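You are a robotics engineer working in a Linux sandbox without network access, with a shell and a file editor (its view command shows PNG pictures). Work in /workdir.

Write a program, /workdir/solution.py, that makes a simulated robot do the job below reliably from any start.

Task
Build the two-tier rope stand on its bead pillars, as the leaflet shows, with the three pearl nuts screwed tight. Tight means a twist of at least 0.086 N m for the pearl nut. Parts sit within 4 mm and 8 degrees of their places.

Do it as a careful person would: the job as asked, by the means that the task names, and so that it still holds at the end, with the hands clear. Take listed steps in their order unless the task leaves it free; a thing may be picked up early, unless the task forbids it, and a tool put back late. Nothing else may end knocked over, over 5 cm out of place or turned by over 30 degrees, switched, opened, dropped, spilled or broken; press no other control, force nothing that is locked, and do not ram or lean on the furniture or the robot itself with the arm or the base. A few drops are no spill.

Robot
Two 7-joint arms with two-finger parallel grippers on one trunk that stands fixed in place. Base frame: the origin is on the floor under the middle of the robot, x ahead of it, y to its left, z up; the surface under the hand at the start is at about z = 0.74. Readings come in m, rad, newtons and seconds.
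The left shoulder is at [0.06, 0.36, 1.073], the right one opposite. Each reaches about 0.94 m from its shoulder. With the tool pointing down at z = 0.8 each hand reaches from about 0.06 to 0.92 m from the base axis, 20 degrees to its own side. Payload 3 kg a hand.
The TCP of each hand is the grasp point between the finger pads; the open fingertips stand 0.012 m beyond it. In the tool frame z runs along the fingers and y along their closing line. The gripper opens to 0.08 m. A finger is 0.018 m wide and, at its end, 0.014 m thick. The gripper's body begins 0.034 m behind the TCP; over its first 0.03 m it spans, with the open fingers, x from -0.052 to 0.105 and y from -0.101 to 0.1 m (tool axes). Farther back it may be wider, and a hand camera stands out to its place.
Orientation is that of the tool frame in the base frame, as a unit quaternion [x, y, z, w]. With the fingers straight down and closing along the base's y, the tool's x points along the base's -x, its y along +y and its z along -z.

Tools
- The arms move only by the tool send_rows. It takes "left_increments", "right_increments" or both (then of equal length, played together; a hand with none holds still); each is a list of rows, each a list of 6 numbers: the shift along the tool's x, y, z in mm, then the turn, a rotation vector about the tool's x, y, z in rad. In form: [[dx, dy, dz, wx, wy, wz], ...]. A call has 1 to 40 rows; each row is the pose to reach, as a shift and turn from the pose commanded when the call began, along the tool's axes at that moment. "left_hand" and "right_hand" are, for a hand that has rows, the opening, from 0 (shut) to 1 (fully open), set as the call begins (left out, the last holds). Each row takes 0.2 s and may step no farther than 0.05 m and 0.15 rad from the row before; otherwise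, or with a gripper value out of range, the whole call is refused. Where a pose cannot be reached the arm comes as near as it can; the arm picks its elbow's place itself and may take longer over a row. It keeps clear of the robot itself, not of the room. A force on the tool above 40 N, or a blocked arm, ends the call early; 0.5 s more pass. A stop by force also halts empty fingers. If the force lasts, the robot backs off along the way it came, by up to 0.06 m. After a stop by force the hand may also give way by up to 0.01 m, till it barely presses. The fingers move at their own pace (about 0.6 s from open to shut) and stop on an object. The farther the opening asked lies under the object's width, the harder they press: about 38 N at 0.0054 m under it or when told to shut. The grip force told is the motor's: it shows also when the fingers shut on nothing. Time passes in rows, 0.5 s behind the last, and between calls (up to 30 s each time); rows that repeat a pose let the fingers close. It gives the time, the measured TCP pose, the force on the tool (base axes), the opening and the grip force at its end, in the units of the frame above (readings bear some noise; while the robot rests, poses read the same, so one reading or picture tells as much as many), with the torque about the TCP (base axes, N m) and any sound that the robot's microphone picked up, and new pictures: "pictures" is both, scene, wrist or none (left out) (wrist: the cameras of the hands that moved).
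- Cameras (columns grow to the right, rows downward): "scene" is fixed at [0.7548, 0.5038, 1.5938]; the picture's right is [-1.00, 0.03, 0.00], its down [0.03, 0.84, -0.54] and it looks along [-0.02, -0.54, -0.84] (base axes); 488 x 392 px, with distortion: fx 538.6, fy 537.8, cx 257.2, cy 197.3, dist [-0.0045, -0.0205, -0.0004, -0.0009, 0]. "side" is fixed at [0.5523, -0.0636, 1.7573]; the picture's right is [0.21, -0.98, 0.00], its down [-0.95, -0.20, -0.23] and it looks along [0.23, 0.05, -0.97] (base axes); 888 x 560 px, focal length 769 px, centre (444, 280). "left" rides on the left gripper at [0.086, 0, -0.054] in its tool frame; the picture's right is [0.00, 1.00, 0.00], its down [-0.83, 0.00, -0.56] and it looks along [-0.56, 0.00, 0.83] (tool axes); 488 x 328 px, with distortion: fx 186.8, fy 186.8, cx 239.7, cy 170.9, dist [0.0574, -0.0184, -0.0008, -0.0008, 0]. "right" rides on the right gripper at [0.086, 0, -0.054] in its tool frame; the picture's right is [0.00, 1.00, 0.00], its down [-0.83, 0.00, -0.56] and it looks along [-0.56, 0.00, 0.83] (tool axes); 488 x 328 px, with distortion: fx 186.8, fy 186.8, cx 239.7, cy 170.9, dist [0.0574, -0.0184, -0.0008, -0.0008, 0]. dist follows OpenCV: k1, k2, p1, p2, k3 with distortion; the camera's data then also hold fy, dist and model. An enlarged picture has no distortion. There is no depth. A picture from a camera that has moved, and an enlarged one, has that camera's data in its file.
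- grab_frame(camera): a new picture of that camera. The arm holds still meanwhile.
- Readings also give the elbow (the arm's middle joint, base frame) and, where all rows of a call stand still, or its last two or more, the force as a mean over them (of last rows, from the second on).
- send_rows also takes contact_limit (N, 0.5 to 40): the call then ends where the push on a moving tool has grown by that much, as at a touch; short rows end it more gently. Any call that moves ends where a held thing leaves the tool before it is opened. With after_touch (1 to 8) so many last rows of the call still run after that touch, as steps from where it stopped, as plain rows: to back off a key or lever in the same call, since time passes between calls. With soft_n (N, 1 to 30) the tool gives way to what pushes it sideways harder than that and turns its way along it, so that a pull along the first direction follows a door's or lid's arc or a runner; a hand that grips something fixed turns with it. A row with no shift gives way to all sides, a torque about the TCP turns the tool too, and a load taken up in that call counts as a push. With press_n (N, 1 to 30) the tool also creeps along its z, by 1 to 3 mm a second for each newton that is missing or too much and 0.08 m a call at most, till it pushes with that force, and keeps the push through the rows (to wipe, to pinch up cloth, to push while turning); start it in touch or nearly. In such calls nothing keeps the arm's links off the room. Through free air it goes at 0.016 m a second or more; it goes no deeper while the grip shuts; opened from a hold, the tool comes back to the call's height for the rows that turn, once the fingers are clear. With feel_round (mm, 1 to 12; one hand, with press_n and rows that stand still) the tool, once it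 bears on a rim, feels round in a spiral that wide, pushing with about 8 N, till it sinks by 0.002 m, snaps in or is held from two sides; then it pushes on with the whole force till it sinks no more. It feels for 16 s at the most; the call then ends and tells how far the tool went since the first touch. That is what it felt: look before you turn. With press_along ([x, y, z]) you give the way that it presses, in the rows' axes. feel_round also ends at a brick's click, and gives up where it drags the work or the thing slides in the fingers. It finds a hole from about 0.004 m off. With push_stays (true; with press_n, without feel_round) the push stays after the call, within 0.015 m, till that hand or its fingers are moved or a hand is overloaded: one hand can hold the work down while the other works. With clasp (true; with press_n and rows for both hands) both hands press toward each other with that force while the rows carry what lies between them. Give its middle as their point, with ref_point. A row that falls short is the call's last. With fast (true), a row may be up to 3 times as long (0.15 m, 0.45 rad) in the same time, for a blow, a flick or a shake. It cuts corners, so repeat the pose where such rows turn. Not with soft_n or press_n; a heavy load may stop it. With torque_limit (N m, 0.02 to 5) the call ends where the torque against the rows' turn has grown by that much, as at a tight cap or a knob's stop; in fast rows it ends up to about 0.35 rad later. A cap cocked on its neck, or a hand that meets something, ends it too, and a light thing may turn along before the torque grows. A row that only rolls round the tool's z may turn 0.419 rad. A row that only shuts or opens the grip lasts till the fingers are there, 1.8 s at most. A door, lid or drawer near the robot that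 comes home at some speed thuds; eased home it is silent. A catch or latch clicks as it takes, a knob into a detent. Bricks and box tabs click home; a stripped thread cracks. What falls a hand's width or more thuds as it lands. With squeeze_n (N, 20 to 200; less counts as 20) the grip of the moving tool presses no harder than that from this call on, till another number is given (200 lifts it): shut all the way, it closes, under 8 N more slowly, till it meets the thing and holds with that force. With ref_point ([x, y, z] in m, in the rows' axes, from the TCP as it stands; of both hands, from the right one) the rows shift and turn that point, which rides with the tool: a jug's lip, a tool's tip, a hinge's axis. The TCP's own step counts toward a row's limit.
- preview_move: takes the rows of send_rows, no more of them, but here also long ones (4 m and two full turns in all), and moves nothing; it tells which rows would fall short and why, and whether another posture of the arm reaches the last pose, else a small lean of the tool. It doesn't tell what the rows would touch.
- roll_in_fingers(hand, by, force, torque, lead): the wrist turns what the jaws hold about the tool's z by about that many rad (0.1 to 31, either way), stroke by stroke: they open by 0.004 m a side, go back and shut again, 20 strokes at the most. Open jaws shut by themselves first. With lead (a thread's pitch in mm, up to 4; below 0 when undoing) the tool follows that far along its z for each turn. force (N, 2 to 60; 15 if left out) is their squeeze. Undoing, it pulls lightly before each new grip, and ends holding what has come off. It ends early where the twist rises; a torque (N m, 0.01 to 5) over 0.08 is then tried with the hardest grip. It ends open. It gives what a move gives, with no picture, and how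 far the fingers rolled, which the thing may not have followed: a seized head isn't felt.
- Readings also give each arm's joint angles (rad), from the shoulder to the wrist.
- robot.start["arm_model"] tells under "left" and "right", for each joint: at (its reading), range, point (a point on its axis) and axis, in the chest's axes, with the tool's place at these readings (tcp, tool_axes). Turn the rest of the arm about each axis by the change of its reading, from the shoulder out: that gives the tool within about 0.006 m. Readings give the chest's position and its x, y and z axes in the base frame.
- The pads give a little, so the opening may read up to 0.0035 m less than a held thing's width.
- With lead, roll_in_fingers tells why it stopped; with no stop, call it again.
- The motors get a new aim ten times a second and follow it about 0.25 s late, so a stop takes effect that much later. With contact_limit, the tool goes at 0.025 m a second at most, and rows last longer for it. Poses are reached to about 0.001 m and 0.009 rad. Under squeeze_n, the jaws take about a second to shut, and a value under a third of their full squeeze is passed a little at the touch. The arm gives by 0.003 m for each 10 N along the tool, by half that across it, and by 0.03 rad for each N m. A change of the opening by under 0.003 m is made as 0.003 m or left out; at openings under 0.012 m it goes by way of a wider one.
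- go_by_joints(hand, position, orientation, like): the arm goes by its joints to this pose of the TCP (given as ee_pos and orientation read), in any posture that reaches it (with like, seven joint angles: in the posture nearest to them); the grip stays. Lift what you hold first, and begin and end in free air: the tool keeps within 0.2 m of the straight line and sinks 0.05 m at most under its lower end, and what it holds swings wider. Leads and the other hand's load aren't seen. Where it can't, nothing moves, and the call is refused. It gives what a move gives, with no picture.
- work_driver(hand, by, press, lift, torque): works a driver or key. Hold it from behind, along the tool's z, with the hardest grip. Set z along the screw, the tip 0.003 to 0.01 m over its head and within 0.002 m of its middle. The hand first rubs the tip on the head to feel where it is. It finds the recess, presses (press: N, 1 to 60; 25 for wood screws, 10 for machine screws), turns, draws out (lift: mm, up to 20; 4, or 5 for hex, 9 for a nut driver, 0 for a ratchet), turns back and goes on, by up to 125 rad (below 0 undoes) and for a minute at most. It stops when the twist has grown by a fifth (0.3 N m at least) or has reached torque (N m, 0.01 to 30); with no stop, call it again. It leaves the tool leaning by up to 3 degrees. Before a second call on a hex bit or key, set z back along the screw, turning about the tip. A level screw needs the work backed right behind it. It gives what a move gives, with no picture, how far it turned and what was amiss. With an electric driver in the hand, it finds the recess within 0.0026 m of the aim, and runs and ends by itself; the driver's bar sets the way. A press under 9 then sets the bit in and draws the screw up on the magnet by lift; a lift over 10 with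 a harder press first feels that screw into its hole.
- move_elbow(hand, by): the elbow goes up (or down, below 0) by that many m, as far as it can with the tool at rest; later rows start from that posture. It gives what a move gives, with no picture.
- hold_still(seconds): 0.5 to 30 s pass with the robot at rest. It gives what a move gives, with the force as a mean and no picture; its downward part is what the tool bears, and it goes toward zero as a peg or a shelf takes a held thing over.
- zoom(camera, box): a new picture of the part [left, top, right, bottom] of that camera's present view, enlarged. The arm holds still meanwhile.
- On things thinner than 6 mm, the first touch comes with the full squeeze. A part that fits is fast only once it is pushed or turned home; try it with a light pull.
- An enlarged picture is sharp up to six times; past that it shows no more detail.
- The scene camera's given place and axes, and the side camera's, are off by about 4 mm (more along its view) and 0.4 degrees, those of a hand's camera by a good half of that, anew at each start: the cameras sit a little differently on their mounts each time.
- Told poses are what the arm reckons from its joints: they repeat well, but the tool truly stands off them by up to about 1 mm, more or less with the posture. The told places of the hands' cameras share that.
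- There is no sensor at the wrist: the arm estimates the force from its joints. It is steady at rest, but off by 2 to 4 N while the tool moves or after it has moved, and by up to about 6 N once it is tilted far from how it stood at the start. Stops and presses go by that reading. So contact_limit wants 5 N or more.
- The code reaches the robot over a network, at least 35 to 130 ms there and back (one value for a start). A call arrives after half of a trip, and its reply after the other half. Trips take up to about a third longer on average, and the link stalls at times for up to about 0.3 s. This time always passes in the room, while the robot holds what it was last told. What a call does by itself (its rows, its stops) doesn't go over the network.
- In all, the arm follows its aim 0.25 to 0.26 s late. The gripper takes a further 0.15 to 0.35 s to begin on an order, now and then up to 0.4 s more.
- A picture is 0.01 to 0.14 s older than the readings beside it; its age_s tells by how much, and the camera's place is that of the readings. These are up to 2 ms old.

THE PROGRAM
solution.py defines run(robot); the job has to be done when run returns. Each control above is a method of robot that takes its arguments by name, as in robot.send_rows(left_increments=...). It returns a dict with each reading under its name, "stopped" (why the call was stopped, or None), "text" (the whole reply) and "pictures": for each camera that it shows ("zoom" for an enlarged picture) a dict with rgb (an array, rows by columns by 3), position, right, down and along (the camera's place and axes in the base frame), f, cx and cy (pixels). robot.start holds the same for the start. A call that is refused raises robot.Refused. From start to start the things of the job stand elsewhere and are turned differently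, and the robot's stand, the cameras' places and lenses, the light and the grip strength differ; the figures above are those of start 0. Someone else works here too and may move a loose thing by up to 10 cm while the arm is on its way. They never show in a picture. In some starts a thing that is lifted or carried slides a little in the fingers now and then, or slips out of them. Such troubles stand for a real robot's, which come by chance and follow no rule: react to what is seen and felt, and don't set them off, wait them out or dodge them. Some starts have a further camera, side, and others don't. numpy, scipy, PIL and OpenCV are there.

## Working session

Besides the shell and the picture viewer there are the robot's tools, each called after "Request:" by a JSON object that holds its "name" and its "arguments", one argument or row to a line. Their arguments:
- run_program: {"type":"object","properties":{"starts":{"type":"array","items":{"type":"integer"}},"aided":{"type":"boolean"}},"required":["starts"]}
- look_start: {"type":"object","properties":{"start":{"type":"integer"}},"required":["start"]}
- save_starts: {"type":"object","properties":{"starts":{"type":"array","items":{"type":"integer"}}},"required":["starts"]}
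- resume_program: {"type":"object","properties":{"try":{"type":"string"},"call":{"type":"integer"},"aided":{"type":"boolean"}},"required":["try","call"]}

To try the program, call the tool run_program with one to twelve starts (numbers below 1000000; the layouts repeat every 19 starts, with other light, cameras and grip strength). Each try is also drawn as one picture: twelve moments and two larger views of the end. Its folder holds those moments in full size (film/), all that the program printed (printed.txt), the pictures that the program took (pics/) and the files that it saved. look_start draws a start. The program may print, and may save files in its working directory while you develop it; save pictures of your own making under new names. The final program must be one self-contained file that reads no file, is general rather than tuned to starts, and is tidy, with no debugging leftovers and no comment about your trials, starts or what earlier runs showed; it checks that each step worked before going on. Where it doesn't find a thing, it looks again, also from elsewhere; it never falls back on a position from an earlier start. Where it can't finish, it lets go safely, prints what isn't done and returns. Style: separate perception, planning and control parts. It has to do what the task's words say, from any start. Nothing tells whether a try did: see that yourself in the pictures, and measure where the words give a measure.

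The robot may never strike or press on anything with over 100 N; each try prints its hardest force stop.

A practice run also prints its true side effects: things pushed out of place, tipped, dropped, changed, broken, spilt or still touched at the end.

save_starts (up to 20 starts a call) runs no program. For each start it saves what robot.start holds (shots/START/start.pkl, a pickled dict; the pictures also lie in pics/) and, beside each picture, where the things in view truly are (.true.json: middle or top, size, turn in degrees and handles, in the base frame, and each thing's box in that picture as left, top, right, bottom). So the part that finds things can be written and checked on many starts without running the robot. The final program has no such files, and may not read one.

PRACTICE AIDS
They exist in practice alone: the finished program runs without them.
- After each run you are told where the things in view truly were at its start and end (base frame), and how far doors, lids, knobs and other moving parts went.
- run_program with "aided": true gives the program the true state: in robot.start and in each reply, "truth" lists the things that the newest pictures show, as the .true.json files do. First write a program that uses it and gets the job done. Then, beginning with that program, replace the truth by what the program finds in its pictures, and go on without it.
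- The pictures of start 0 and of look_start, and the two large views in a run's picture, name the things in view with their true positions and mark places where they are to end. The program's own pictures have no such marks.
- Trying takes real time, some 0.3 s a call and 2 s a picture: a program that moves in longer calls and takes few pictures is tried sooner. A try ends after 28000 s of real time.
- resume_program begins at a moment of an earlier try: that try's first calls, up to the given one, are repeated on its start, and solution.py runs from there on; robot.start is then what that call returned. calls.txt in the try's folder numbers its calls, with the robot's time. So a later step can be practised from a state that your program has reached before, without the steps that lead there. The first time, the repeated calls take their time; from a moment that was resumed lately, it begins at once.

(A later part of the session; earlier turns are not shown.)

```bash
cd /workdir; cat old/c_plan.py old/d_hand.py; diff old/a_head.py src/a_head.py | grep '^<' | head -90
```

```text
# ======================================================================================
# Planning
# ======================================================================================

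ARM_SPAN = 0.703  # from shoulder to wrist, with the elbow still a little bent
WRIST_BACK, WRIST_ASIDE, WRIST_RADIUS = 0.207, 0.088, 0.07
YAW_MIDDLE, YAW_PLAY = np.radians(47), np.radians(155)  # the last joint's range about the arm's bearing
MARGIN = 0.003


def hand_boxes(opening):
    """The hand as boxes in the tool frame, each as its low and its high corner."""
    boxes = [
        [(-0.026, -0.104, -0.110), (0.026, 0.104, -0.034)],  # palm
        [(-0.053, -0.018, -0.100), (-0.026, 0.018, -0.048)],  # block on its back
        [(0.072, -0.015, -0.085), (0.110, 0.015, -0.046)],  # camera
        [(0.026, -0.007, -0.110), (0.072, 0.007, -0.065)],  # its stalk
        [(-0.075, -0.090, -0.250), (0.075, 0.090, -0.110)],  # wrist
    ]
    for thick, z_low, z_high in ((0.0145, -0.006, FINGERTIP), (0.021, -0.018, -0.006), (0.027, -0.034, -0.018)):
        boxes.append([(-0.01, opening / 2, z_low), (0.01, opening / 2 + thick, z_high)])
        boxes.append([(-0.01, -opening / 2 - thick, z_low), (0.01, -opening / 2, z_high)])
    return np.array(boxes)


def balls(places, radius):
    places = np.reshape(places, (-1, 3))
    return np.c_[places, np.full(len(places), radius)]


def part_balls(part):
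    if part.kind == "nut":
        return np.r_[balls(part.middle, BALL_RADIUS), balls(part.foot + 0.008 * part.axis, 0.014)]
    return balls(part.middle, BEAD_RADIUS + 0.001)


def tray_balls(tray):
    ring = tray.base + tray.size.radius * heading(np.linspace(0, 2 * np.pi, 90, endpoint=False))
    heights = np.arange(tray.size.height - ROPE_RADIUS, 0.0, -0.009)
    wall = balls([ring + h * UP for h in heights], ROPE_RADIUS + 0.0003)
    grid = np.mgrid[-6:7, -6:7, 0:1].reshape(3, -1).T * 0.014
    grid = grid[np.linalg.norm(grid, axis=1) < tray.size.radius]
    return np.r_[wall, balls(tray.base + grid + (tray.size.floor - 0.003) * UP, 0.003)]


def pillar_balls(world, k):
    """One rod with what is on it."""
    foot = world.stand.sites()[k]
    found = [balls(foot + np.arange(ROD_TOP - ROD_RADIUS, LARGE.floor, -0.006)[:, None] * UP, ROD_RADIUS)]
    for n in range(world.beads_on[k]):
        found.append(part_balls(Part("blue", foot + (LARGE.floor + (n + 0.5) * BEAD_HEIGHT) * UP)))
    if world.nuts_on[k]:
        found.append(part_balls(Part("nut", foot + (PILLAR_TOP + SMALL.floor + BALL_HEIGHT) * UP)))
    return np.concatenate(found)


def obstacles(world, without=()):
    """Everything on the board as balls (x, y, z, radius), less the things named."""
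    found = [np.zeros((0, 4))]
    found += [part_balls(part) for part in world.loose if part not in without]
    found += [tray_balls(tray) for tray in (world.stand, world.top) if tray and tray not in without]
    if world.stand and "rods" not in without:
        found += [pillar_balls(world, k) for k in range(3)]
    return np.concatenate(found)


def gap_between(some, others):
    if not len(some) or not len(others):
        return np.inf
    apart = np.linalg.norm(some[:, None, :3] - others[None, :, :3], axis=2)
    return (apart - some[:, 3:] - others[:, 3]).min()


def into_tool(pose, spheres):
    return np.c_[(spheres[:, :3] - pose[:3]) @ attitude(pose), spheres[:, 3]]


class Planner:
    """Reach and clearance for one arm."""

    def __init__(self, side, shoulder, world):
        self.shoulder, self.world = shoulder, world
        self.yaw_middle = YAW_MIDDLE if side == "right" else -YAW_MIDDLE

    def bearing(self, place):
        return np.arctan2(place[1] - self.shoulder[1], place[0] - self.shoulder[0])

    def distance(self, place):
        return np.linalg.norm(np.asarray(place)[..., :2] - self.shoulder[:2], axis=-1)

    def unwound(self, place, yaw):
        """The same yaw, counted as the last joint would get there."""
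        middle = self.bearing(place) + self.yaw_middle
        return middle + wrap(yaw - middle)

    def yaws(self, place, step=np.radians(10)):
        return self.bearing(place) + self.yaw_middle + np.arange(-YAW_PLAY + 0.02, YAW_PLAY, step)

    def wrist(self, pose, axes):
        flange = pose[:3] - WRIST_BACK * axes[:, 2]
        inward = self.shoulder - flange
        return flange + WRIST_ASIDE * unit(inward - (inward @ axes[:, 2]) * axes[:, 2])

    def reaches(self, pose, slack=0.0):
        stretch = np.linalg.norm(self.wrist(pose, attitude(pose)) - self.shoulder)
        wound = abs(pose[3] - self.bearing(pose) - self.yaw_middle)
        return stretch <= ARM_SPAN + slack and wound <= YAW_PLAY + 15 * slack

    def clearance(self, pose, opening, things, load=None):
        """The least gap from the hand, and its load (balls in the tool frame), to things and board."""
        axes, boxes = attitude(pose), hand_boxes(opening)
        lowest = np.minimum(boxes[:, 0] * axes[2], boxes[:, 1] * axes[2]).sum(1).min()
        gap = pose[2] + lowest - self.world.board + MARGIN
        if not len(things):
            return gap
        local = into_tool(pose, things)
        outside = np.maximum(np.maximum(boxes[:, None, 0] - local[:, :3], local[:, :3] - boxes[:, None, 1]), 0)
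        gap = min(gap, (np.linalg.norm(outside, axis=2) - local[:, 3]).min())
        gap = min(gap, gap_between(balls(self.wrist(pose, axes), WRIST_RADIUS), things))
        return gap if load is None else min(gap, gap_between(load, local))

    def path_clearance(self, poses, opening, things, load=None, enough=0.0):
        """The least gap along straight legs through these poses; below 0 if out of reach."""
        least = np.inf
        for a, b in zip(poses, poses[1:]):
            steps = int(max(np.linalg.norm(b[:3] - a[:3]) / 0.012, np.abs(b[3:] - a[3:]).max() / 0.12)) + 1
            for pose in np.linspace(a, b, steps + 1)[1:]:
                if not self.reaches(pose, slack=0.008):
                    return -1.0
                least = min(least, self.clearance(pose, opening, things, load))
                if least < enough:
                    return least
        return least

    def route(self, start, goal, opening, things, load=None):
        """Waypoints from start to goal: straight if that is clear, else over the things, turning nearer in."""
        ends = min(self.clearance(pose, opening, things, load) for pose in (start, goal))
        wanted = min(0.012, ends - 0.001)
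        options = [[goal]]
        lowest = max(start[2], goal[2])
        for z in lowest + np.arange(0.0, 0.17, 0.02):
            over_start, over_goal = raised(start, z - start[2]), raised(goal, z - goal[2])
            between = (over_start[:3] + over_goal[:3]) / 2
            between -= max(self.distance(between) - 0.66, 0.0) * heading(self.bearing(between))
            options.append([over_start, over_goal, goal])
            options.append([over_start, np.r_[between, start[3:]], np.r_[between, goal[3:]], over_goal, goal])
        for legs in options:
            if self.path_clearance([start] + legs, opening, things, load, wanted) >= wanted:
                return legs
        return None

    def best_descent(self, options, opening, things, hover):
        """Of (cost, pose) options, the cheapest that can be come down on from hover, with room to spare."""
        best, best_cost = None, np.inf
        for cost, pose in sorted(options, key=lambda option: option[0]):
            if cost >= best_cost:
                break
            if not (self.reaches(pose) and self.reaches(raised(pose, hover))):
                continue
            gap = min(self.clearance(raised(pose, h), opening, things) for h in np.linspace(0, hover, 5))
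            cost += 150 * max(0.007 - gap, 0.0)
            if gap >= MARGIN and cost < best_cost:
                best, best_cost = pose, cost
        return best_cost, best

    def grasp(self, part, beyond, opening, leans, hover):
        """(cost, pose) to take an upright part with its middle so far beyond the TCP."""
        options = []
        for lean in leans:
            for yaw in self.yaws(part.middle):
                pose = make_pose(part.middle, yaw, lean)
                cost = 3 * abs(lean) + 0.06 * abs(yaw - self.bearing(pose))
                options.append((cost, shifted(pose, -beyond * attitude(pose)[:, 2])))
        return self.best_descent(options, opening, obstacles(self.world, [part]), hover)

    def rim_grasps(self, tray, depth):
        """Upright poses that pinch a tray's wall midway between two rods or holes, the TCP so far under its top."""
        for gap in tray.yaw + np.pi / 3 + np.arange(3) * 2 * np.pi / 3:
            place = tray.base + tray.size.radius * heading(gap) + (tray.size.height - depth) * UP
            for across in (np.pi / 2, -np.pi / 2):
                yield make_pose(place, self.unwound(place, gap + across))

    def carried(self, pose, pivot, to, turn):
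        """The pose once the held thing's point `pivot` is at `to`, turned about the vertical."""
        place = to + Rotation.from_rotvec(turn * UP).apply(pose[:3] - pivot)
        return np.r_[place, pose[3] + turn, pose[4:]]


def work_spot(world, planners):
    """The nearest place for the large tray where upright hands of both arms reach all three rods."""
    stand = world.stand
    others = obstacles(world, [stand, "rods"])
    others = others[others[:, 2] < world.board + 0.06]
    moves = np.mgrid[-50:21, -40:41, 0:1].reshape(3, -1).T * 0.004
    stretch = np.max([p.distance(stand.sites() + moves[:, None]).max(1) for p in planners], axis=0)
    moves = moves[stretch < 0.83]
    cost = np.linalg.norm(moves, axis=1) + 4 * np.maximum(stretch[stretch < 0.83] - 0.783, 0)

    def room(places):
        apart = np.linalg.norm(places[:, None, :2] - others[:, :2], axis=2) - others[:, 3]
        return apart.min(1, initial=1.0) - LARGE.radius - ROPE_RADIUS

    cost += 3 * np.maximum(0.028 - room(stand.base + moves), 0)
    least = min(0.008, room(stand.base[None])[0] - 0.001)
    for move in moves[np.argsort(cost)]:
        if room(stand.base + np.linspace(0, 1, 15)[:, None] * move).min() >= least:
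            return stand.base + move
    return None


# ======================================================================================
# Control: one hand
# ======================================================================================

class Setback(Exception):
    """A step did not work out; it may be tried again after a new look."""


class Hand:
    """Moves one arm and keeps track of the pose that it was last told."""

    def __init__(self, robot, side, world):
        self.robot, self.side, self.world = robot, side, world
        start = robot.start
        shoulder = np.array(start["arm_model"][side]["point"][0]) @ np.array(start["chest axes"])
        self.plan = Planner(side, shoulder + start["chest position"], world)
        self.load = None  # what it carries, as balls in the tool frame
        self._read(start)
        self.aim = self.pose.copy()

    def _read(self, reply):
        place = np.array(reply[self.side + "_ee_pos"])
        axes = Rotation.from_quat(reply[self.side + "_orientation"]).as_matrix()
        yaw, pitch, roll = Rotation.from_matrix(axes * [-1.0, 1.0, -1.0]).as_euler("ZYX")
        self.pose = make_pose(place, self.plan.unwound(place, yaw), -pitch, roll)
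        self.opening = reply[self.side + "_width"]
        self.squeeze = reply[self.side + "_grasp_force"]

    def _send(self, rows, end, opening=None, **options):
        """Plays rows that lead to the pose `end`. Tells why they were stopped, if so."""
        options[self.side + "_increments"] = np.round(rows, 5).tolist()
        if opening is not None:
            options[self.side + "_hand"] = min(opening / FULL_OPENING, 1.0)
        reply = self.robot.send_rows(**options)
        self._read(reply)
        miss = self.pose - end
        miss[3] = wrap(miss[3])
        self.pose[3] = end[3] + miss[3]
        self.miss = miss
        lost_track = np.linalg.norm(miss[:3]) > 0.002 or np.abs(miss[3:]).max() > 0.02
        self.aim = self.pose.copy() if reply["stopped"] or lost_track else end + 0.2 * miss
        return reply["stopped"]

    def _follow(self, poses, opening=None, **options):
        """Plays a list of poses, in as many calls as that takes."""
        while len(poses):
            axes = attitude(self.aim)
            rows = []
            for pose in poses[:40]:
                turn = Rotation.from_matrix(axes.T @ attitude(pose)).as_rotvec()
                if rows and np.linalg.norm(turn) > 2.8:
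                    break
                rows.append(np.r_[1000 * (pose[:3] - self.aim[:3]) @ axes, turn])
            stopped = self._send(rows, poses[len(rows) - 1], opening, **options)
            poses = poses[len(rows):]
            if stopped:
                return stopped
            if poses and np.linalg.norm(self.miss[:3]) > 0.005:
                return "fell short"
        return None

    def _steps(self, waypoints, step):
        poses, here = [], self.aim
        for there in waypoints:
            count = max(np.linalg.norm(there[:3] - here[:3]) / step, np.linalg.norm(there[3:] - here[3:]) / 0.115)
            if count > 0.01:
                poses += poses[-1:] + list(np.linspace(here, there, int(count) + 2)[1:])
            here = there
        return poses or [here]

    def move(self, *waypoints, step=0.03, opening=None):
        """Goes straight through the waypoints and checks that it got there."""
        stopped = self._follow(self._steps(waypoints, step), opening)
        if stopped or np.linalg.norm(self.miss[:3]) > 0.005 or np.abs(self.miss[3:]).max() > 0.04:
            raise Setback(f"the {self.side} hand did not get there ({stopped or 'fell short'})")

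    def travel(self, goal, opening=None, without=()):
        """Goes to the goal by a way that is clear of all that is known."""
        widest = max(self.opening, opening or 0.0)
        legs = self.plan.route(self.aim, goal, widest, obstacles(self.world, without), self.load)
        if legs is None:
            raise Setback(f"no clear way for the {self.side} hand")
        self.move(*legs, opening=opening)

    def feel(self, goal, limit=6.0, step=0.01):
        """Goes gently towards the goal. Tells whether a touch ended the move."""
        return bool(self._follow(self._steps([goal], step), contact_limit=limit))

    def settle(self, goal):
        """Goes to a near goal and corrects what the arm's friction leaves over."""
        self.move(goal)
        for _ in range(2):
            if np.linalg.norm(self.pose[:2] - goal[:2]) < 0.0006:
                break
            self.move(shifted(self.aim, np.r_[goal[:2] - self.pose[:2], 0.0]))

    def shut(self, force):
        self._follow([self.aim] * 2, 0.0, squeeze_n=force)

    def open(self, opening):
        self.load = None
        self._follow([self.aim] * 2, opening)

    def spin(self, angle, sink=0.0, rate=0.41, **options):
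        """Rolls the upright tool clockwise, seen from above, while it sinks. `rate` is the turn a row."""
        share = np.linspace(0, 1, int(abs(angle) / rate) + 2)[1:, None]
        end = self.aim + [0, 0, -sink, -angle, 0, 0]
        return self._send(share * [0, 0, 1000 * sink, 0, 0, angle], end, **options)

< from dataclasses import dataclass, field
< from scipy.optimize import least_squares
< BEAD_RADIUS, BEAD_HEIGHT = 0.015, 0.026
< NUT_HEIGHT, BALL_RADIUS, COLLAR_RADIUS, COLLAR_HEIGHT = 0.036, 0.0125, 0.012, 0.016
< BALL_HEIGHT = NUT_HEIGHT - BALL_RADIUS  # the middle of the nut's pearl over its foot
< ROD_RADIUS, ROD_TOP, ROD_CIRCLE = 0.003, 0.103, 0.044
< ROPE_RADIUS = 0.003
< @dataclass(frozen=True)
< class TraySize:
<     radius: float  # of the blue rope's centre line
<     height: float
<     floor: float
< 
< 
< LARGE = TraySize(radius=0.089, height=0.037, floor=0.010)
< SMALL = TraySize(radius=0.075, height=0.023, floor=0.006)
< PILLAR_TOP = LARGE.floor + len(LAYERS) * BEAD_HEIGHT
< 
< def wrap(angle, period=2 * np.pi):
<     return (angle + period / 2) % period - period / 2
< 
< def attitude(pose):
<     """The tool's axes for a pose [x, y, z, yaw, lean, roll].
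<     All angles zero: fingers down, closing along y. A lean swings the fingers
<     away from the hand camera, towards the yaw's heading.
<     """
<     turn = Rotation.from_euler("ZYX", [pose[3], -pose[4], pose[5]]).as_matrix()
<     return turn * [-1.0, 1.0, -1.0]
< def make_pose(place, yaw, lean=0.0, roll=0.0):
<     return np.array([*place, yaw, lean, roll], float)
< def shifted(pose, by):
<     return pose + np.r_[by, 0.0, 0.0, 0.0]
< def raised(pose, by):
<     return shifted(pose, by * UP)
< @dataclass(eq=False)
< class Part:
<     """A loose bead ("blue", "pearl") or "nut". Its middle is that of the round body."""
<     middle: np.ndarray
<     axis: np.ndarray = field(default_factory=UP.copy)
<     def drop(self):
<         """From the middle to the foot."""
<         return BALL_HEIGHT if self.kind == "nut" else BEAD_HEIGHT / 2
<     def radius(self):
<         return BALL_RADIUS if self.kind == "nut" else BEAD_RADIUS
<     def foot(self):
<         return self.middle - self.drop * self.axis
< @dataclass(eq=False)
< class Tray:
<     """A tray: the middle of its underside, and the bearing of its first rod or hole."""
<     size: TraySize
<     base: np.ndarray
<     yaw: float
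< 
<     def sites(self, height=0.0):
<         """The three rods or holes at this height over the underside."""
<         return self.base + ROD_CIRCLE * heading(self.yaw + np.arange(3) * 2 * np.pi / 3) + height * UP
<     board: float
<     stand: Tray = None
<     top: Tray = None  # the small tray
```

```bash
cd /workdir; cat dev/collect.py; cat dev/pl.py dev/data.py dev/t2.py; cat dev/e10.py
```

```text
import pickle,time
LOG=open('log.txt','w');T0=time.time();REC=open('rec.pkl','wb')
def log(*a): print(f'[{time.time()-T0:.0f}]',*a,file=LOG,flush=True)
np.set_printoptions(precision=4,suppress=True,linewidth=200)
class Spy:
    def __init__(s,r): s.r=r;s.start=r.start;s.Refused=r.Refused;s.state=r.start;s.truth=r.start.get('truth');s.tag='';s.n=0
    def __getattr__(s,name):
        def f(**kw):
            r=getattr(s.r,name)(**kw);s.n+=1
            if 'left_ee_pos' in r: s.state=r
            if r.get('truth') is not None and r.get('pictures'): s.truth=r['truth']
            ex=[l for l in r['text'].split('\n') if not l.startswith(('left_','right_','chest','time')) and 'joints allow' not in l and 'times;' not in l]
            if name not in('zoom','grab_frame'):
                sd='left' if 'left_increments' in kw or kw.get('hand')=='left' else 'right'
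                log(' ',s.n,r['time'],sd[0],r[sd+'_ee_pos'],'w',r[sd+'_width'],r[sd+'_grasp_force'],'f',r[sd+'_wrist_force'],'q',np.round(r[sd+'_joint angles'],1).tolist(),{k:v for k,v in kw.items() if 'incr' not in k},'|'.join(ex)[:300])
            for k,p in (r.get('pictures') or {}).items():
                d=dict(p);d['png']=cv2.imencode('.png',d.pop('rgb'))[1]
                pickle.dump(dict(tag=s.tag,n=s.n,cam=kw.get('camera',k),zoom=name=='zoom',pic=d,truth=r.get('truth'),state={a:b for a,b in s.state.items() if a.startswith(('left','right','time'))}),REC);REC.flush()
            return r
        return f
def proj(c,P):
    P=np.asarray(P,float)-c['position'];z=P@c['along']
    return np.stack([c['cx']+c['f']*(P@c['right'])/z,c['cy']+c['f']*(P@c['down'])/z],-1),z
KIND={'pillar bead':'blue','pillar pearl':'pearl','pearl nut':'nut'}
class Oracle:
    def __init__(s,robot): s.r=robot
    def shot(s,cam,tag,zooms=()):
        s.r.tag=tag;c=s.r.grab_frame(camera=cam)['pictures'][cam];s.truth=s.r.truth
        for P,half in zooms:
            uv,z=proj(c,P);H,W=c['rgb'].shape[:2];h=min(max(half*c['f']/z,H/12),H/2);w=h*W/H
            uv=np.clip(uv,[w,h],[W-w,H-h]);s.r.zoom(camera=cam,box=[int(round(b)) for b in (uv[0]-w,uv[1]-h,uv[0]+w,uv[1]+h)])
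        return c
    def parts(s,truth):
        return [(Part(KIND[t['name']],np.array(t['centre'])+(0.0055*UP if t['name']=='pearl nut' else 0)),t) for t in truth if t['name'] in KIND]
    def near(s,kind,p):
        c=[x for x in s.parts(s.truth) if x[0].kind==kind]
        return min(c,key=lambda x:np.linalg.norm(x[0].middle-p)) if c else (None,None)
    def tray(s,truth,name,size):
        for t in truth:
            if t['name']==name: return Tray(size,np.r_[t['centre'][:2],t['foot_top_z'][0]],np.radians(t['yaw']+90))
def run(robot):
    robot=Spy(robot);O=Oracle(robot);W=World(0.749);tr=robot.truth
    W.stand=O.tray(tr,'large rope tray',LARGE);W.top=O.tray(tr,'small rope tray',SMALL);W.loose=[p for p,t in O.parts(tr)]
    L,R=Hand(robot,'left',W),Hand(robot,'right',W)
    def refresh(why):
        T=[]
        for cam in ('scene','side'): O.shot(cam,'refresh');T+=[t for t in O.truth if t not in T]
        new=[(p,t) for p,t in O.parts(T) if np.linalg.norm((p.middle-W.stand.sites())[:,:2],axis=1).min()>0.005]
        for p,t in new:
            if min([np.linalg.norm(p.middle-q.middle) for q in W.loose]+[1])>0.003: log('EVENT',why,'new place',t['name'],t['centre'],t['tilt'])
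        W.loose=[p for p,t in new if (t['tilt']<10 or t['tilt']>170) and t['foot_top_z'][0]<0.752]
        for nm,a in (('large rope tray','stand'),('small rope tray','top')):
            t=O.tray(T,nm,getattr(W,a).size)
            if t:
                if np.linalg.norm(t.base-getattr(W,a).base)>0.003: log('EVENT',why,nm,'now',t.base,np.degrees(t.yaw))
                setattr(W,a,t)
    def park(h): h.travel(make_pose([0.52,0.33*np.sign(h.plan.shoulder[1]),0.98],0))
    def fingers(h): return [(h.pose[:3]+attitude(h.pose)@[0,s*h.opening/2*1.15,0],0.02) for s in(-1,1)]
    for h,y in ((L,0.15),(R,-0.2)):
        h.travel(make_pose([0.72,y,0.95],0),opening=0.08);O.shot(h.side,'survey',fingers(h));park(h)
    refresh('survey')
    def rim_take(h,tray,depth,force,opening):
        cost,g=h.plan.best_descent([(h.plan.distance(p)+0.02*abs(p[3]),p) for p in h.plan.rim_grasps(tray,depth) if p[3]>0],opening,obstacles(W),0.11)
        if g is None: raise Setback('no rim grasp')
        h.travel(raised(g,0.11),opening=opening);O.shot(h.side,'hover_'+('large' if tray.size is LARGE else 'small'),[(p,0.02) for p in tray.sites(ROD_TOP if tray.size is LARGE else SMALL.floor)])
        t=O.tray(O.truth,'large rope tray' if tray.size is LARGE else 'small rope tray',tray.size)
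        if np.linalg.norm(t.base-tray.base)>0.003: raise Setback('tray moved')
        h.move(raised(g,0.02));h.feel(g);h.shut(force);return g
    def attempt(f,*a):
        for k in range(3):
            try: return f(*a)
            except Setback as e:
                log('EVENT setback',f.__name__,e)
                for h in (L,R):
                    if h.pose[0]>0.56:
                        O.shot(h.side,'setback');h.open(0.045);h.move(raised(h.aim,max(0.0,0.9-h.aim[2])));O.shot(h.side,'setback2');park(h)
                refresh('setback')
        log('EVENT gave up')
    def pull():
        spot=work_spot(W,[L.plan,R.plan]);log('spot',spot)
        g=rim_take(R,W.stand,0.008,25,0.026);R.move(shifted(g,spot-W.stand.base),step=0.01);R.open(0.026);W.stand.base=spot;R.move(raised(R.aim,0.11))
    attempt(pull);park(R);refresh('pull')
    for h in (R,L):
        sg=1 if h is R else -1
        for yaw,lean in ((0,0),(1.6*sg,0.0),(3.1*sg,-0.35),(-0.9*sg,0.3)):
            p=make_pose([0,0,0],yaw,lean);A=attitude(p);look=A@[-0.5,0,0.866];p[:3]=W.stand.base+0.09*UP-0.165*look-A@[0.086,0,-0.054]
            h.travel(p,opening=0.08);O.shot(h.side,'calib',[(W.stand.base+0.08*UP,0.065)]+(fingers(h) if yaw==0 else []))
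        if h is R: park(R)
    def take(h,kinds,beyond,leans,opening):
        opts=[(h.plan.grasp(p,beyond,opening,leans,0.05),p) for p in W.loose if p.kind==kinds]
        opts=[o for o in opts if o[0][1] is not None]
        if not opts: log('EVENT none left',kinds);return None,None
        (cost,g),part=min(opts,key=lambda o:o[0][0]+0.2*h.plan.distance(o[1].middle));log('take',kinds,part.middle,np.degrees(g[3:5]))
        h.travel(raised(g,0.05),opening=opening);O.shot(h.side,'hover_'+kinds,[(part.middle,0.028)])
        q,t=O.near(kinds,part.middle)
        if q is None or np.linalg.norm(q.middle-part.middle)>0.003: raise Setback('part moved')
        h.move(raised(g,0.018));h.feel(g);h.shut(25)
        if abs(h.opening-2*part.radius)>0.003: raise Setback('missed')
        W.loose.remove(part);off=(part.middle-h.pose[:3])@attitude(h.pose)
        O.shot(h.side,'gripped_'+kinds,[(part.middle,0.024)])
        h.move(raised(g,0.02));h.load=into_tool(g,part_balls(part));return part,g
    def over(h,part,g,k,depth):
        tip=W.stand.sites(ROD_TOP)[k];best=None
        for yaw in h.plan.yaws(tip):
            p=h.plan.carried(g,part.foot,tip,yaw-g[3])
            if not(h.plan.reaches(p) and h.plan.reaches(raised(p,0.02))): continue
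            d=0
            while d<depth and h.plan.clearance(raised(p,-d-0.002),0.04 if part.kind!='nut' else 0.025,obstacles(W))>=(0.003 if part.kind!='nut' else 0): d+=0.002
            c=-d*100+0.05*abs(yaw-g[3])
            if best is None or c<best[0]: best=(c,p,d)
        _,p,d=best
        h.travel(raised(p,0.018));mid=h.pose[:3]+attitude(h.pose)@((part.middle-g[:3])@attitude(g))
        O.shot(h.side,f'held_{part.kind}_{k}',[(mid-0.004*UP,0.028),(W.stand.base+0.085*UP,0.07)])
        q,t=O.near(part.kind,mid);err=(q.middle-mid)
        log('held',part.kind,'err',np.round(err@attitude(h.pose)*1000,1),'tilt',t['tilt'],'depth',d,'yaw',np.degrees(p[3]))
        if np.linalg.norm(err)>0.0025 or 3<t['tilt']<177: log('EVENT slid',t);p=shifted(p,-err)
        s=O.tray(O.truth,'large rope tray',LARGE)
        if s:
            if np.linalg.norm(s.base-W.stand.base)>0.003: log('EVENT stand moved',s.base)
            p=shifted(p,s.sites()[k]-W.stand.sites()[k]);W.stand=s
        h.settle(raised(p,0.005));return p,d
    def bead(kind,k):
        part,g=take(L,kind,0.004,np.radians([0,-10,-18,-25,-32]),0.044)
        if part is None: return
        seat=ROD_TOP-LARGE.floor-W.beads_on[k]*BEAD_HEIGHT
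        p,d=over(L,part,g,k,seat-0.002)
        if L.feel(raised(p,-d)): log('EVENT touch at',L.pose[2]-p[2])
        L.open(0.04);L.move(raised(p,0.02));W.beads_on[k]+=1;O.shot('left',f'placed_{k}_{W.beads_on[k]}',[(W.stand.base+0.06*UP,0.07)])
    for kind in LAYERS:
        for k in range(3): attempt(bead,kind,k)
    park(L);refresh('beads')
    def lid():
        p=make_pose(W.stand.base+[0.02,0,0.16],0);R.travel(p,opening=0.06);O.shot('right','pillars',[(q,0.02) for q in W.stand.sites(ROD_TOP-0.005)])
        g=rim_take(R,W.top,0.002,60,0.024);t=W.top;O.shot('right','gripped_top',[(q,0.02) for q in t.sites(SMALL.floor)])
        R.move(raised(g,0.03));R.load=into_tool(g,tray_balls(t));dest=W.stand.base+ROD_TOP*UP
        p=R.plan.carried(g,t.base,dest,wrap(W.stand.yaw-t.yaw,2*np.pi/3));R.travel(raised(p,0.02),without=[t])
        O.shot('right','held_top',[(q,0.02) for q in W.stand.sites(ROD_TOP+0.02+SMALL.floor)])
        tt=[x for x in O.truth if x['name']=='small rope tray'][0];err=np.array(tt['centre'])-dest-(0.02+0.0115)*UP;log('held top',np.round(err*1000,1),tt['tilt'],tt['yaw'])
        if np.linalg.norm(err)>0.0025 or tt['tilt']>2: log('EVENT slid top',tt);p=shifted(p,-err)
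        R.settle(raised(p,0.005));O.shot('right','near_top',[(q,0.02) for q in W.stand.sites(ROD_TOP+0.005+SMALL.floor)])
        R.feel(raised(p,-0.02),step=0.005);log('top sank',R.pose[2]-p[2]);O.shot('right','seated_top');R.open(0.02);R.move(raised(R.aim,0.04))
    attempt(lid);refresh('lid')
    def nut(k):
        p=make_pose(W.stand.base+[0.02,0,0.17],0);R.travel(p,opening=0.06);O.shot('right','studs',[(q,0.02) for q in W.stand.sites(ROD_TOP-0.005)])
        part,g=take(R,'nut',0.007,[0.0],0.04)
        if part is None: return
        p,d=over(R,part,g,k,0.003);O.shot('right','on_stud',[(R.pose[:3]-0.015*UP,0.028)])
        R.move(raised(p,0.02));R.travel(raised(g,0.02));R.feel(g);R.open(0.04);R.move(raised(g,0.05))
    for k in range(3): attempt(nut,k)
    park(R);refresh('end')
# perception lab: loads the sources and the recorded pictures
import sys;sys.path.insert(0,'/workdir/dev')
from data import *
import glob as _g
for _f in ['/workdir/src/a_head.py']+sorted(_g.glob('/workdir/src/b*.py')): exec(compile(open(_f).read(),_f,'exec'))
def cam_of(p): return Thing('camera',np.array(p['position']),Rotation.from_matrix(np.array([p['right'],p['down'],p['along']]).T).as_matrix())
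def side_of(r): return r['cam'] if r['cam'] in('left','right') else None
def tool_of(r):
    s=r['cam'];return Thing('tool',np.array(r['state'][s+'_ee_pos']),Rotation.from_quat(r['state'][s+'_orientation']).as_matrix())
NOM=Thing('camera',np.array([0.086,0,-0.054]),Rotation.from_matrix(np.array([[0,1,0],[-0.8269,0,-0.5623],[-0.5623,0,0.8269]]).T).as_matrix())
def tool_by_cam(r):
    c=cam_of(r['pic']);turn=c.turn@NOM.turn.T;return Thing('tool',c.place-turn@NOM.place,turn)
def mounts(R): return {s:np.median([tool_of(r).place-tool_by_cam(r).place for r in R if r['cam']==s and not r['zoom']] or [[0,0,0]],0) for s in('left','right')}
def mkview(r,M,shift=None):
    tool=tool_by_cam(r).moved(M[r['cam']])
    return View(pic(r),(shift[r['cam']] if shift else NOM).on(tool),tool,r['state'][r['cam']+'_width'])
def draw(view,outlines,scale=2,gamma=0.7):
    im=(255*(view.rgb[...,::-1]/255).clip(0,1)**gamma).astype(np.uint8);im=cv2.resize(im,None,fx=scale,fy=scale,interpolation=cv2.INTER_CUBIC)
    for o in outlines:
        m=o.match(o.pixels,1.4)
        for p,n,q in zip(o.pixels,o.normals,m):
            c=((p+0.5)*scale-0.5);c=np.clip(c,-1e4,1e4)
            cv2.circle(im,(int(c[0]*16),int(c[1]*16)),20,(0,255,0) if q>0.4 else (0,0,255),-1,cv2.LINE_AA,4)
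    return im
KIND={'pillar bead':'blue','pillar pearl':'pearl','pearl nut':'nut','large rope tray':'large','small rope tray':'small'}
def things(truth):
    out=[]
    for t in truth or []:
        k=KIND.get(t['name']);c=np.array(t['centre'])
        if not k or 5<t['tilt']<175: continue
        if k in('large','small'): c=np.r_[c[:2],t['foot_top_z'][0]];out.append(Thing(k,c,rotation(np.radians(t['yaw']+90)*UP)))
        else: out.append(Thing(k,c+(0.005*UP if k=='nut' else 0)))
    return out

def calib(R,M):
    T={}
    for side in('left','right'):
        vs=[mkview(r,M) for r in R if r['cam']==side and r['zoom'] and r['tag']=='survey']
        t,q=fit(vs[0].tool,freedoms(0.003,0.004,vs[0].tool.turn),lambda t:[pads_outline(v,t) for v in vs])
        T[side]=vs[0].camera.within(t)
    return T
def load(s,tag=None):
    R=list(recs(s));M=mounts(R);T=calib(R,M)
    return [r for r in R if not tag or re.match(tag,r['tag'])],(lambda r:mkview(r,M,T))
def nearest(ths,kind,p): return min([t for t in ths if t.kind==kind],key=lambda t:np.linalg.norm(t.place-p),default=None)
def seen(o,bl=()): return o.only(o.view.sees(o.points,bl))
def stats(name,E):
    E=np.array(E);print(name,len(E),'mean',np.round(E.mean(0),2),'std',np.round(E.std(0),2),'min',np.round(E.min(0),2),'max',np.round(E.max(0),2))

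def tune(DD,feats,P,keys,free,its=4):
    for it in range(its):
        H=0;g=0;E=[];rs=[]
        for d in DD:
            vs,th,t=d;al=lambda v,t:(lambda f:sum(f[1:],f[0]))([seen(x) for x in feats(v,t,P)])
            t,q=fit(t,free*0.5,lambda t:[al(v,t) for v in vs]);d[2]=t
            E.append(np.r_[(t.place-th.place)*1000,np.degrees(Rotation.from_matrix(t.turn@th.turn.T).as_rotvec()),q]);AA=[];BB=[];rr=[]
            for v in vs:
                o=al(v,t)
                if len(o.points)<6: continue
                off,cl=o.offsets(3)
                mo=o.motion(t.place,free);A=(mo[...,0]*o.normals.real+mo[...,1]*o.normals.imag).T;B=[]
                fo=[seen(x) for x in feats(v,t,P)]
                for k in keys:
                    f2=feats(v,t,{**P,k:P[k]+0.1});col=[]
                    for x,y in zip(fo,f2):
                        if not len(x.points): continue
                        dd=(y.pixels[None]-x.pixels[:,None])@[1,1j];j=(np.abs(dd)+5*np.abs(x.normals[:,None]-y.normals[None])).argmin(1);dd=dd[np.arange(len(j)),j];nn=x.normals+y.normals[j]
                        col.append((dd/(nn/np.abs(nn))).real/0.1)
                    B.append(np.concatenate(col))
                B=np.array(B).T;w=np.sqrt(cl/(1+off**2))[:,None];AA.append(A*w);BB.append(B*w);rr.append(off*w[:,0])
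            A,B,r=map(np.concatenate,(AA,BB,rr));Pj=np.eye(len(A))-A@np.linalg.pinv(A);H=H+B.T@Pj@B;g=g+B.T@Pj@r;rs.append(r.std())
        d=np.linalg.solve(H+np.eye(len(keys)),g)
        for k,x in zip(keys,d): P[k]=round(float(P[k]+1.3*x),3)
        print(P,round(np.mean(rs),3))
    stats('err',E);return E
import pickle,glob,cv2,numpy as np,sys,re
sys.path.insert(0,'/workdir/dev')
from tile import tile
np.set_printoptions(precision=4,suppress=True,linewidth=200)
RUNS={int(re.search(r'start(\d+)',d).group(1)):d for d in sorted(glob.glob('/workdir/runs/01[567]_start*'))}
STARTS=sorted(RUNS)
def recs(s,tag=None,zoom=None,cam=None):
    d=RUNS[s] if isinstance(s,int) else s
    with open(d+'/rec.pkl','rb') as f:
        while True:
            try: r=pickle.load(f)
            except EOFError: return
            if tag and not re.match(tag,r['tag']): continue
            if zoom is not None and r['zoom']!=zoom: continue
            if cam and r['cam'] not in cam: continue
            yield r
def pic(r):
    p=dict(r['pic']);p['rgb']=cv2.imdecode(p.pop('png'),1);return p
def bgr(r): return cv2.imdecode(r['pic']['png'],1)[...,::-1].copy()
exec(open('dev/pl.py').read())
import time
tp=fn=fp=0;E=[];ER={'large':[],'small':[]};bad=[];t0=time.time();n=0
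for s in STARTS:
    R,V=load(s,'survey|hover_(pearl|nut)')
    for r in R:
        if r['zoom'] or not r['cam'] in('left','right'): continue
        v=V(r);n+=1;ths=things(r['truth']);parts=[t for t in ths if t.kind in GIRTH]
        on=[t for t in parts if t.place[2]>0.7725 or any(apart(t.place,x.place)<0.06 for x in ths if x.kind=='large')]
        bl=balls([t.place for t in on],0.02);spots=round_spots(v,0.749,bl);spots=[p for p in spots if p[0]<0.95];px=v.project(np.reshape(spots,(-1,3)));used=set();miss=[]
        for t in parts:
            if t in on: continue
            ring=t.place+0.017*circle(12)@v.camera.turn.T;vis=v.sees(ring,bl).all() and np.linalg.norm(t.place-v.camera.place)<0.33
            q=v.on_level(v.project(t.place[None]),0.749+BEAD_RADIUS)[0];d=apart(np.reshape(spots,(-1,3)),q)
            if len(d) and d.min()<0.01: used.add(d.argmin());tp+=vis;E.append([d.min()*1000,is_blue(v,spots[d.argmin()])==(t.kind=='blue')])
            elif vis: fn+=1;miss.append(t.place)
        extra=[p for i,p in enumerate(spots) if i not in used];fp+=len(extra)
        if (miss or extra) and len(bad)<12 and n%2:
            im=draw(v,[],1)
            for P,c in((miss,(0,0,255)),(extra,(255,0,255))):
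                for p in P: cv2.circle(im,tuple(v.project(p).astype(int).tolist()),18,c,1)
            bad.append(im)
        if r['tag']=='survey':
            for k in ER:
                th=nearest(ths,k,0)
                if th is None: continue
                t,q=fit_rim([v],Thing(k,rim_spot(v,k,0.74)),freedoms([0.006,0.006,0.01]))
                ER[k].append(np.r_[r['cam']=='left',(t.place-th.place)*1000,q])
print(n,time.time()-t0,'tp',tp,'fn',fn,'fp',fp);stats('spot',E)
for k in ER:
    e=np.array(ER[k]);stats(k+' left',e[e[:,0]==1]);stats(k+' right',e[e[:,0]==0])
tile(bad,4,488)
np.set_printoptions(precision=2,suppress=True,linewidth=200)
LOG=open('log.txt','w')
def run(robot):
    W=World(0.749);H={s:Hand(robot,s,W) for s in('left','right')}
    def show(tag,r,side,ref):
        p=r['pictures'].get(side) if r.get('pictures') else None;out=[tag,r.get('time')]
        if side+'_ee_pos' in r:
            e=np.array(r[side+'_ee_pos']);out+=['ee-goal',(e-ref[:3])*1000]
        if p:
            C=np.array([p['right'],p['down'],p['along']]).T;N=np.array([[0,1,0],[-0.8269,0,-0.5623],[-0.5623,0,0.8269]]).T;A=C@N.T
            t=p['position']-A@[0.086,0,-0.054];out+=['cam-goal',(t-ref[:3])*1000,'rot',Rotation.from_matrix(attitude(ref).T@A).as_rotvec()*1000]
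            if side+'_ee_pos' in r: out+=['mount',(p['position']-e)@A*1000]
        print(*out,file=LOG,flush=True)
    for side,y,sg in(('left',0.25,-1),('right',-0.25,1)):
        h=H[side]
        for k,(x,z,yaw) in enumerate([(0.65,0.93,0),(0.72,0.9,1.6*sg),(0.72,0.88,1.6*sg),(0.66,0.9,3*sg)]):
            g=make_pose([x,y,z],yaw);h.move(g);print(side,g,'miss',h.miss*1000,file=LOG)
            r=robot.grab_frame(camera=side);show('grab',r,side,g)
            if k==0: print(r.keys(),r['text'],file=LOG)
            show('grab',robot.grab_frame(camera=side),side,g)
            for i in range(3): show('still',robot.send_rows(**{side+'_increments':[[0]*6]},pictures='wrist'),side,g)
            show('hold',robot.hold_still(seconds=2),side,g)
            show('grab',robot.grab_frame(camera=side),side,g)
```

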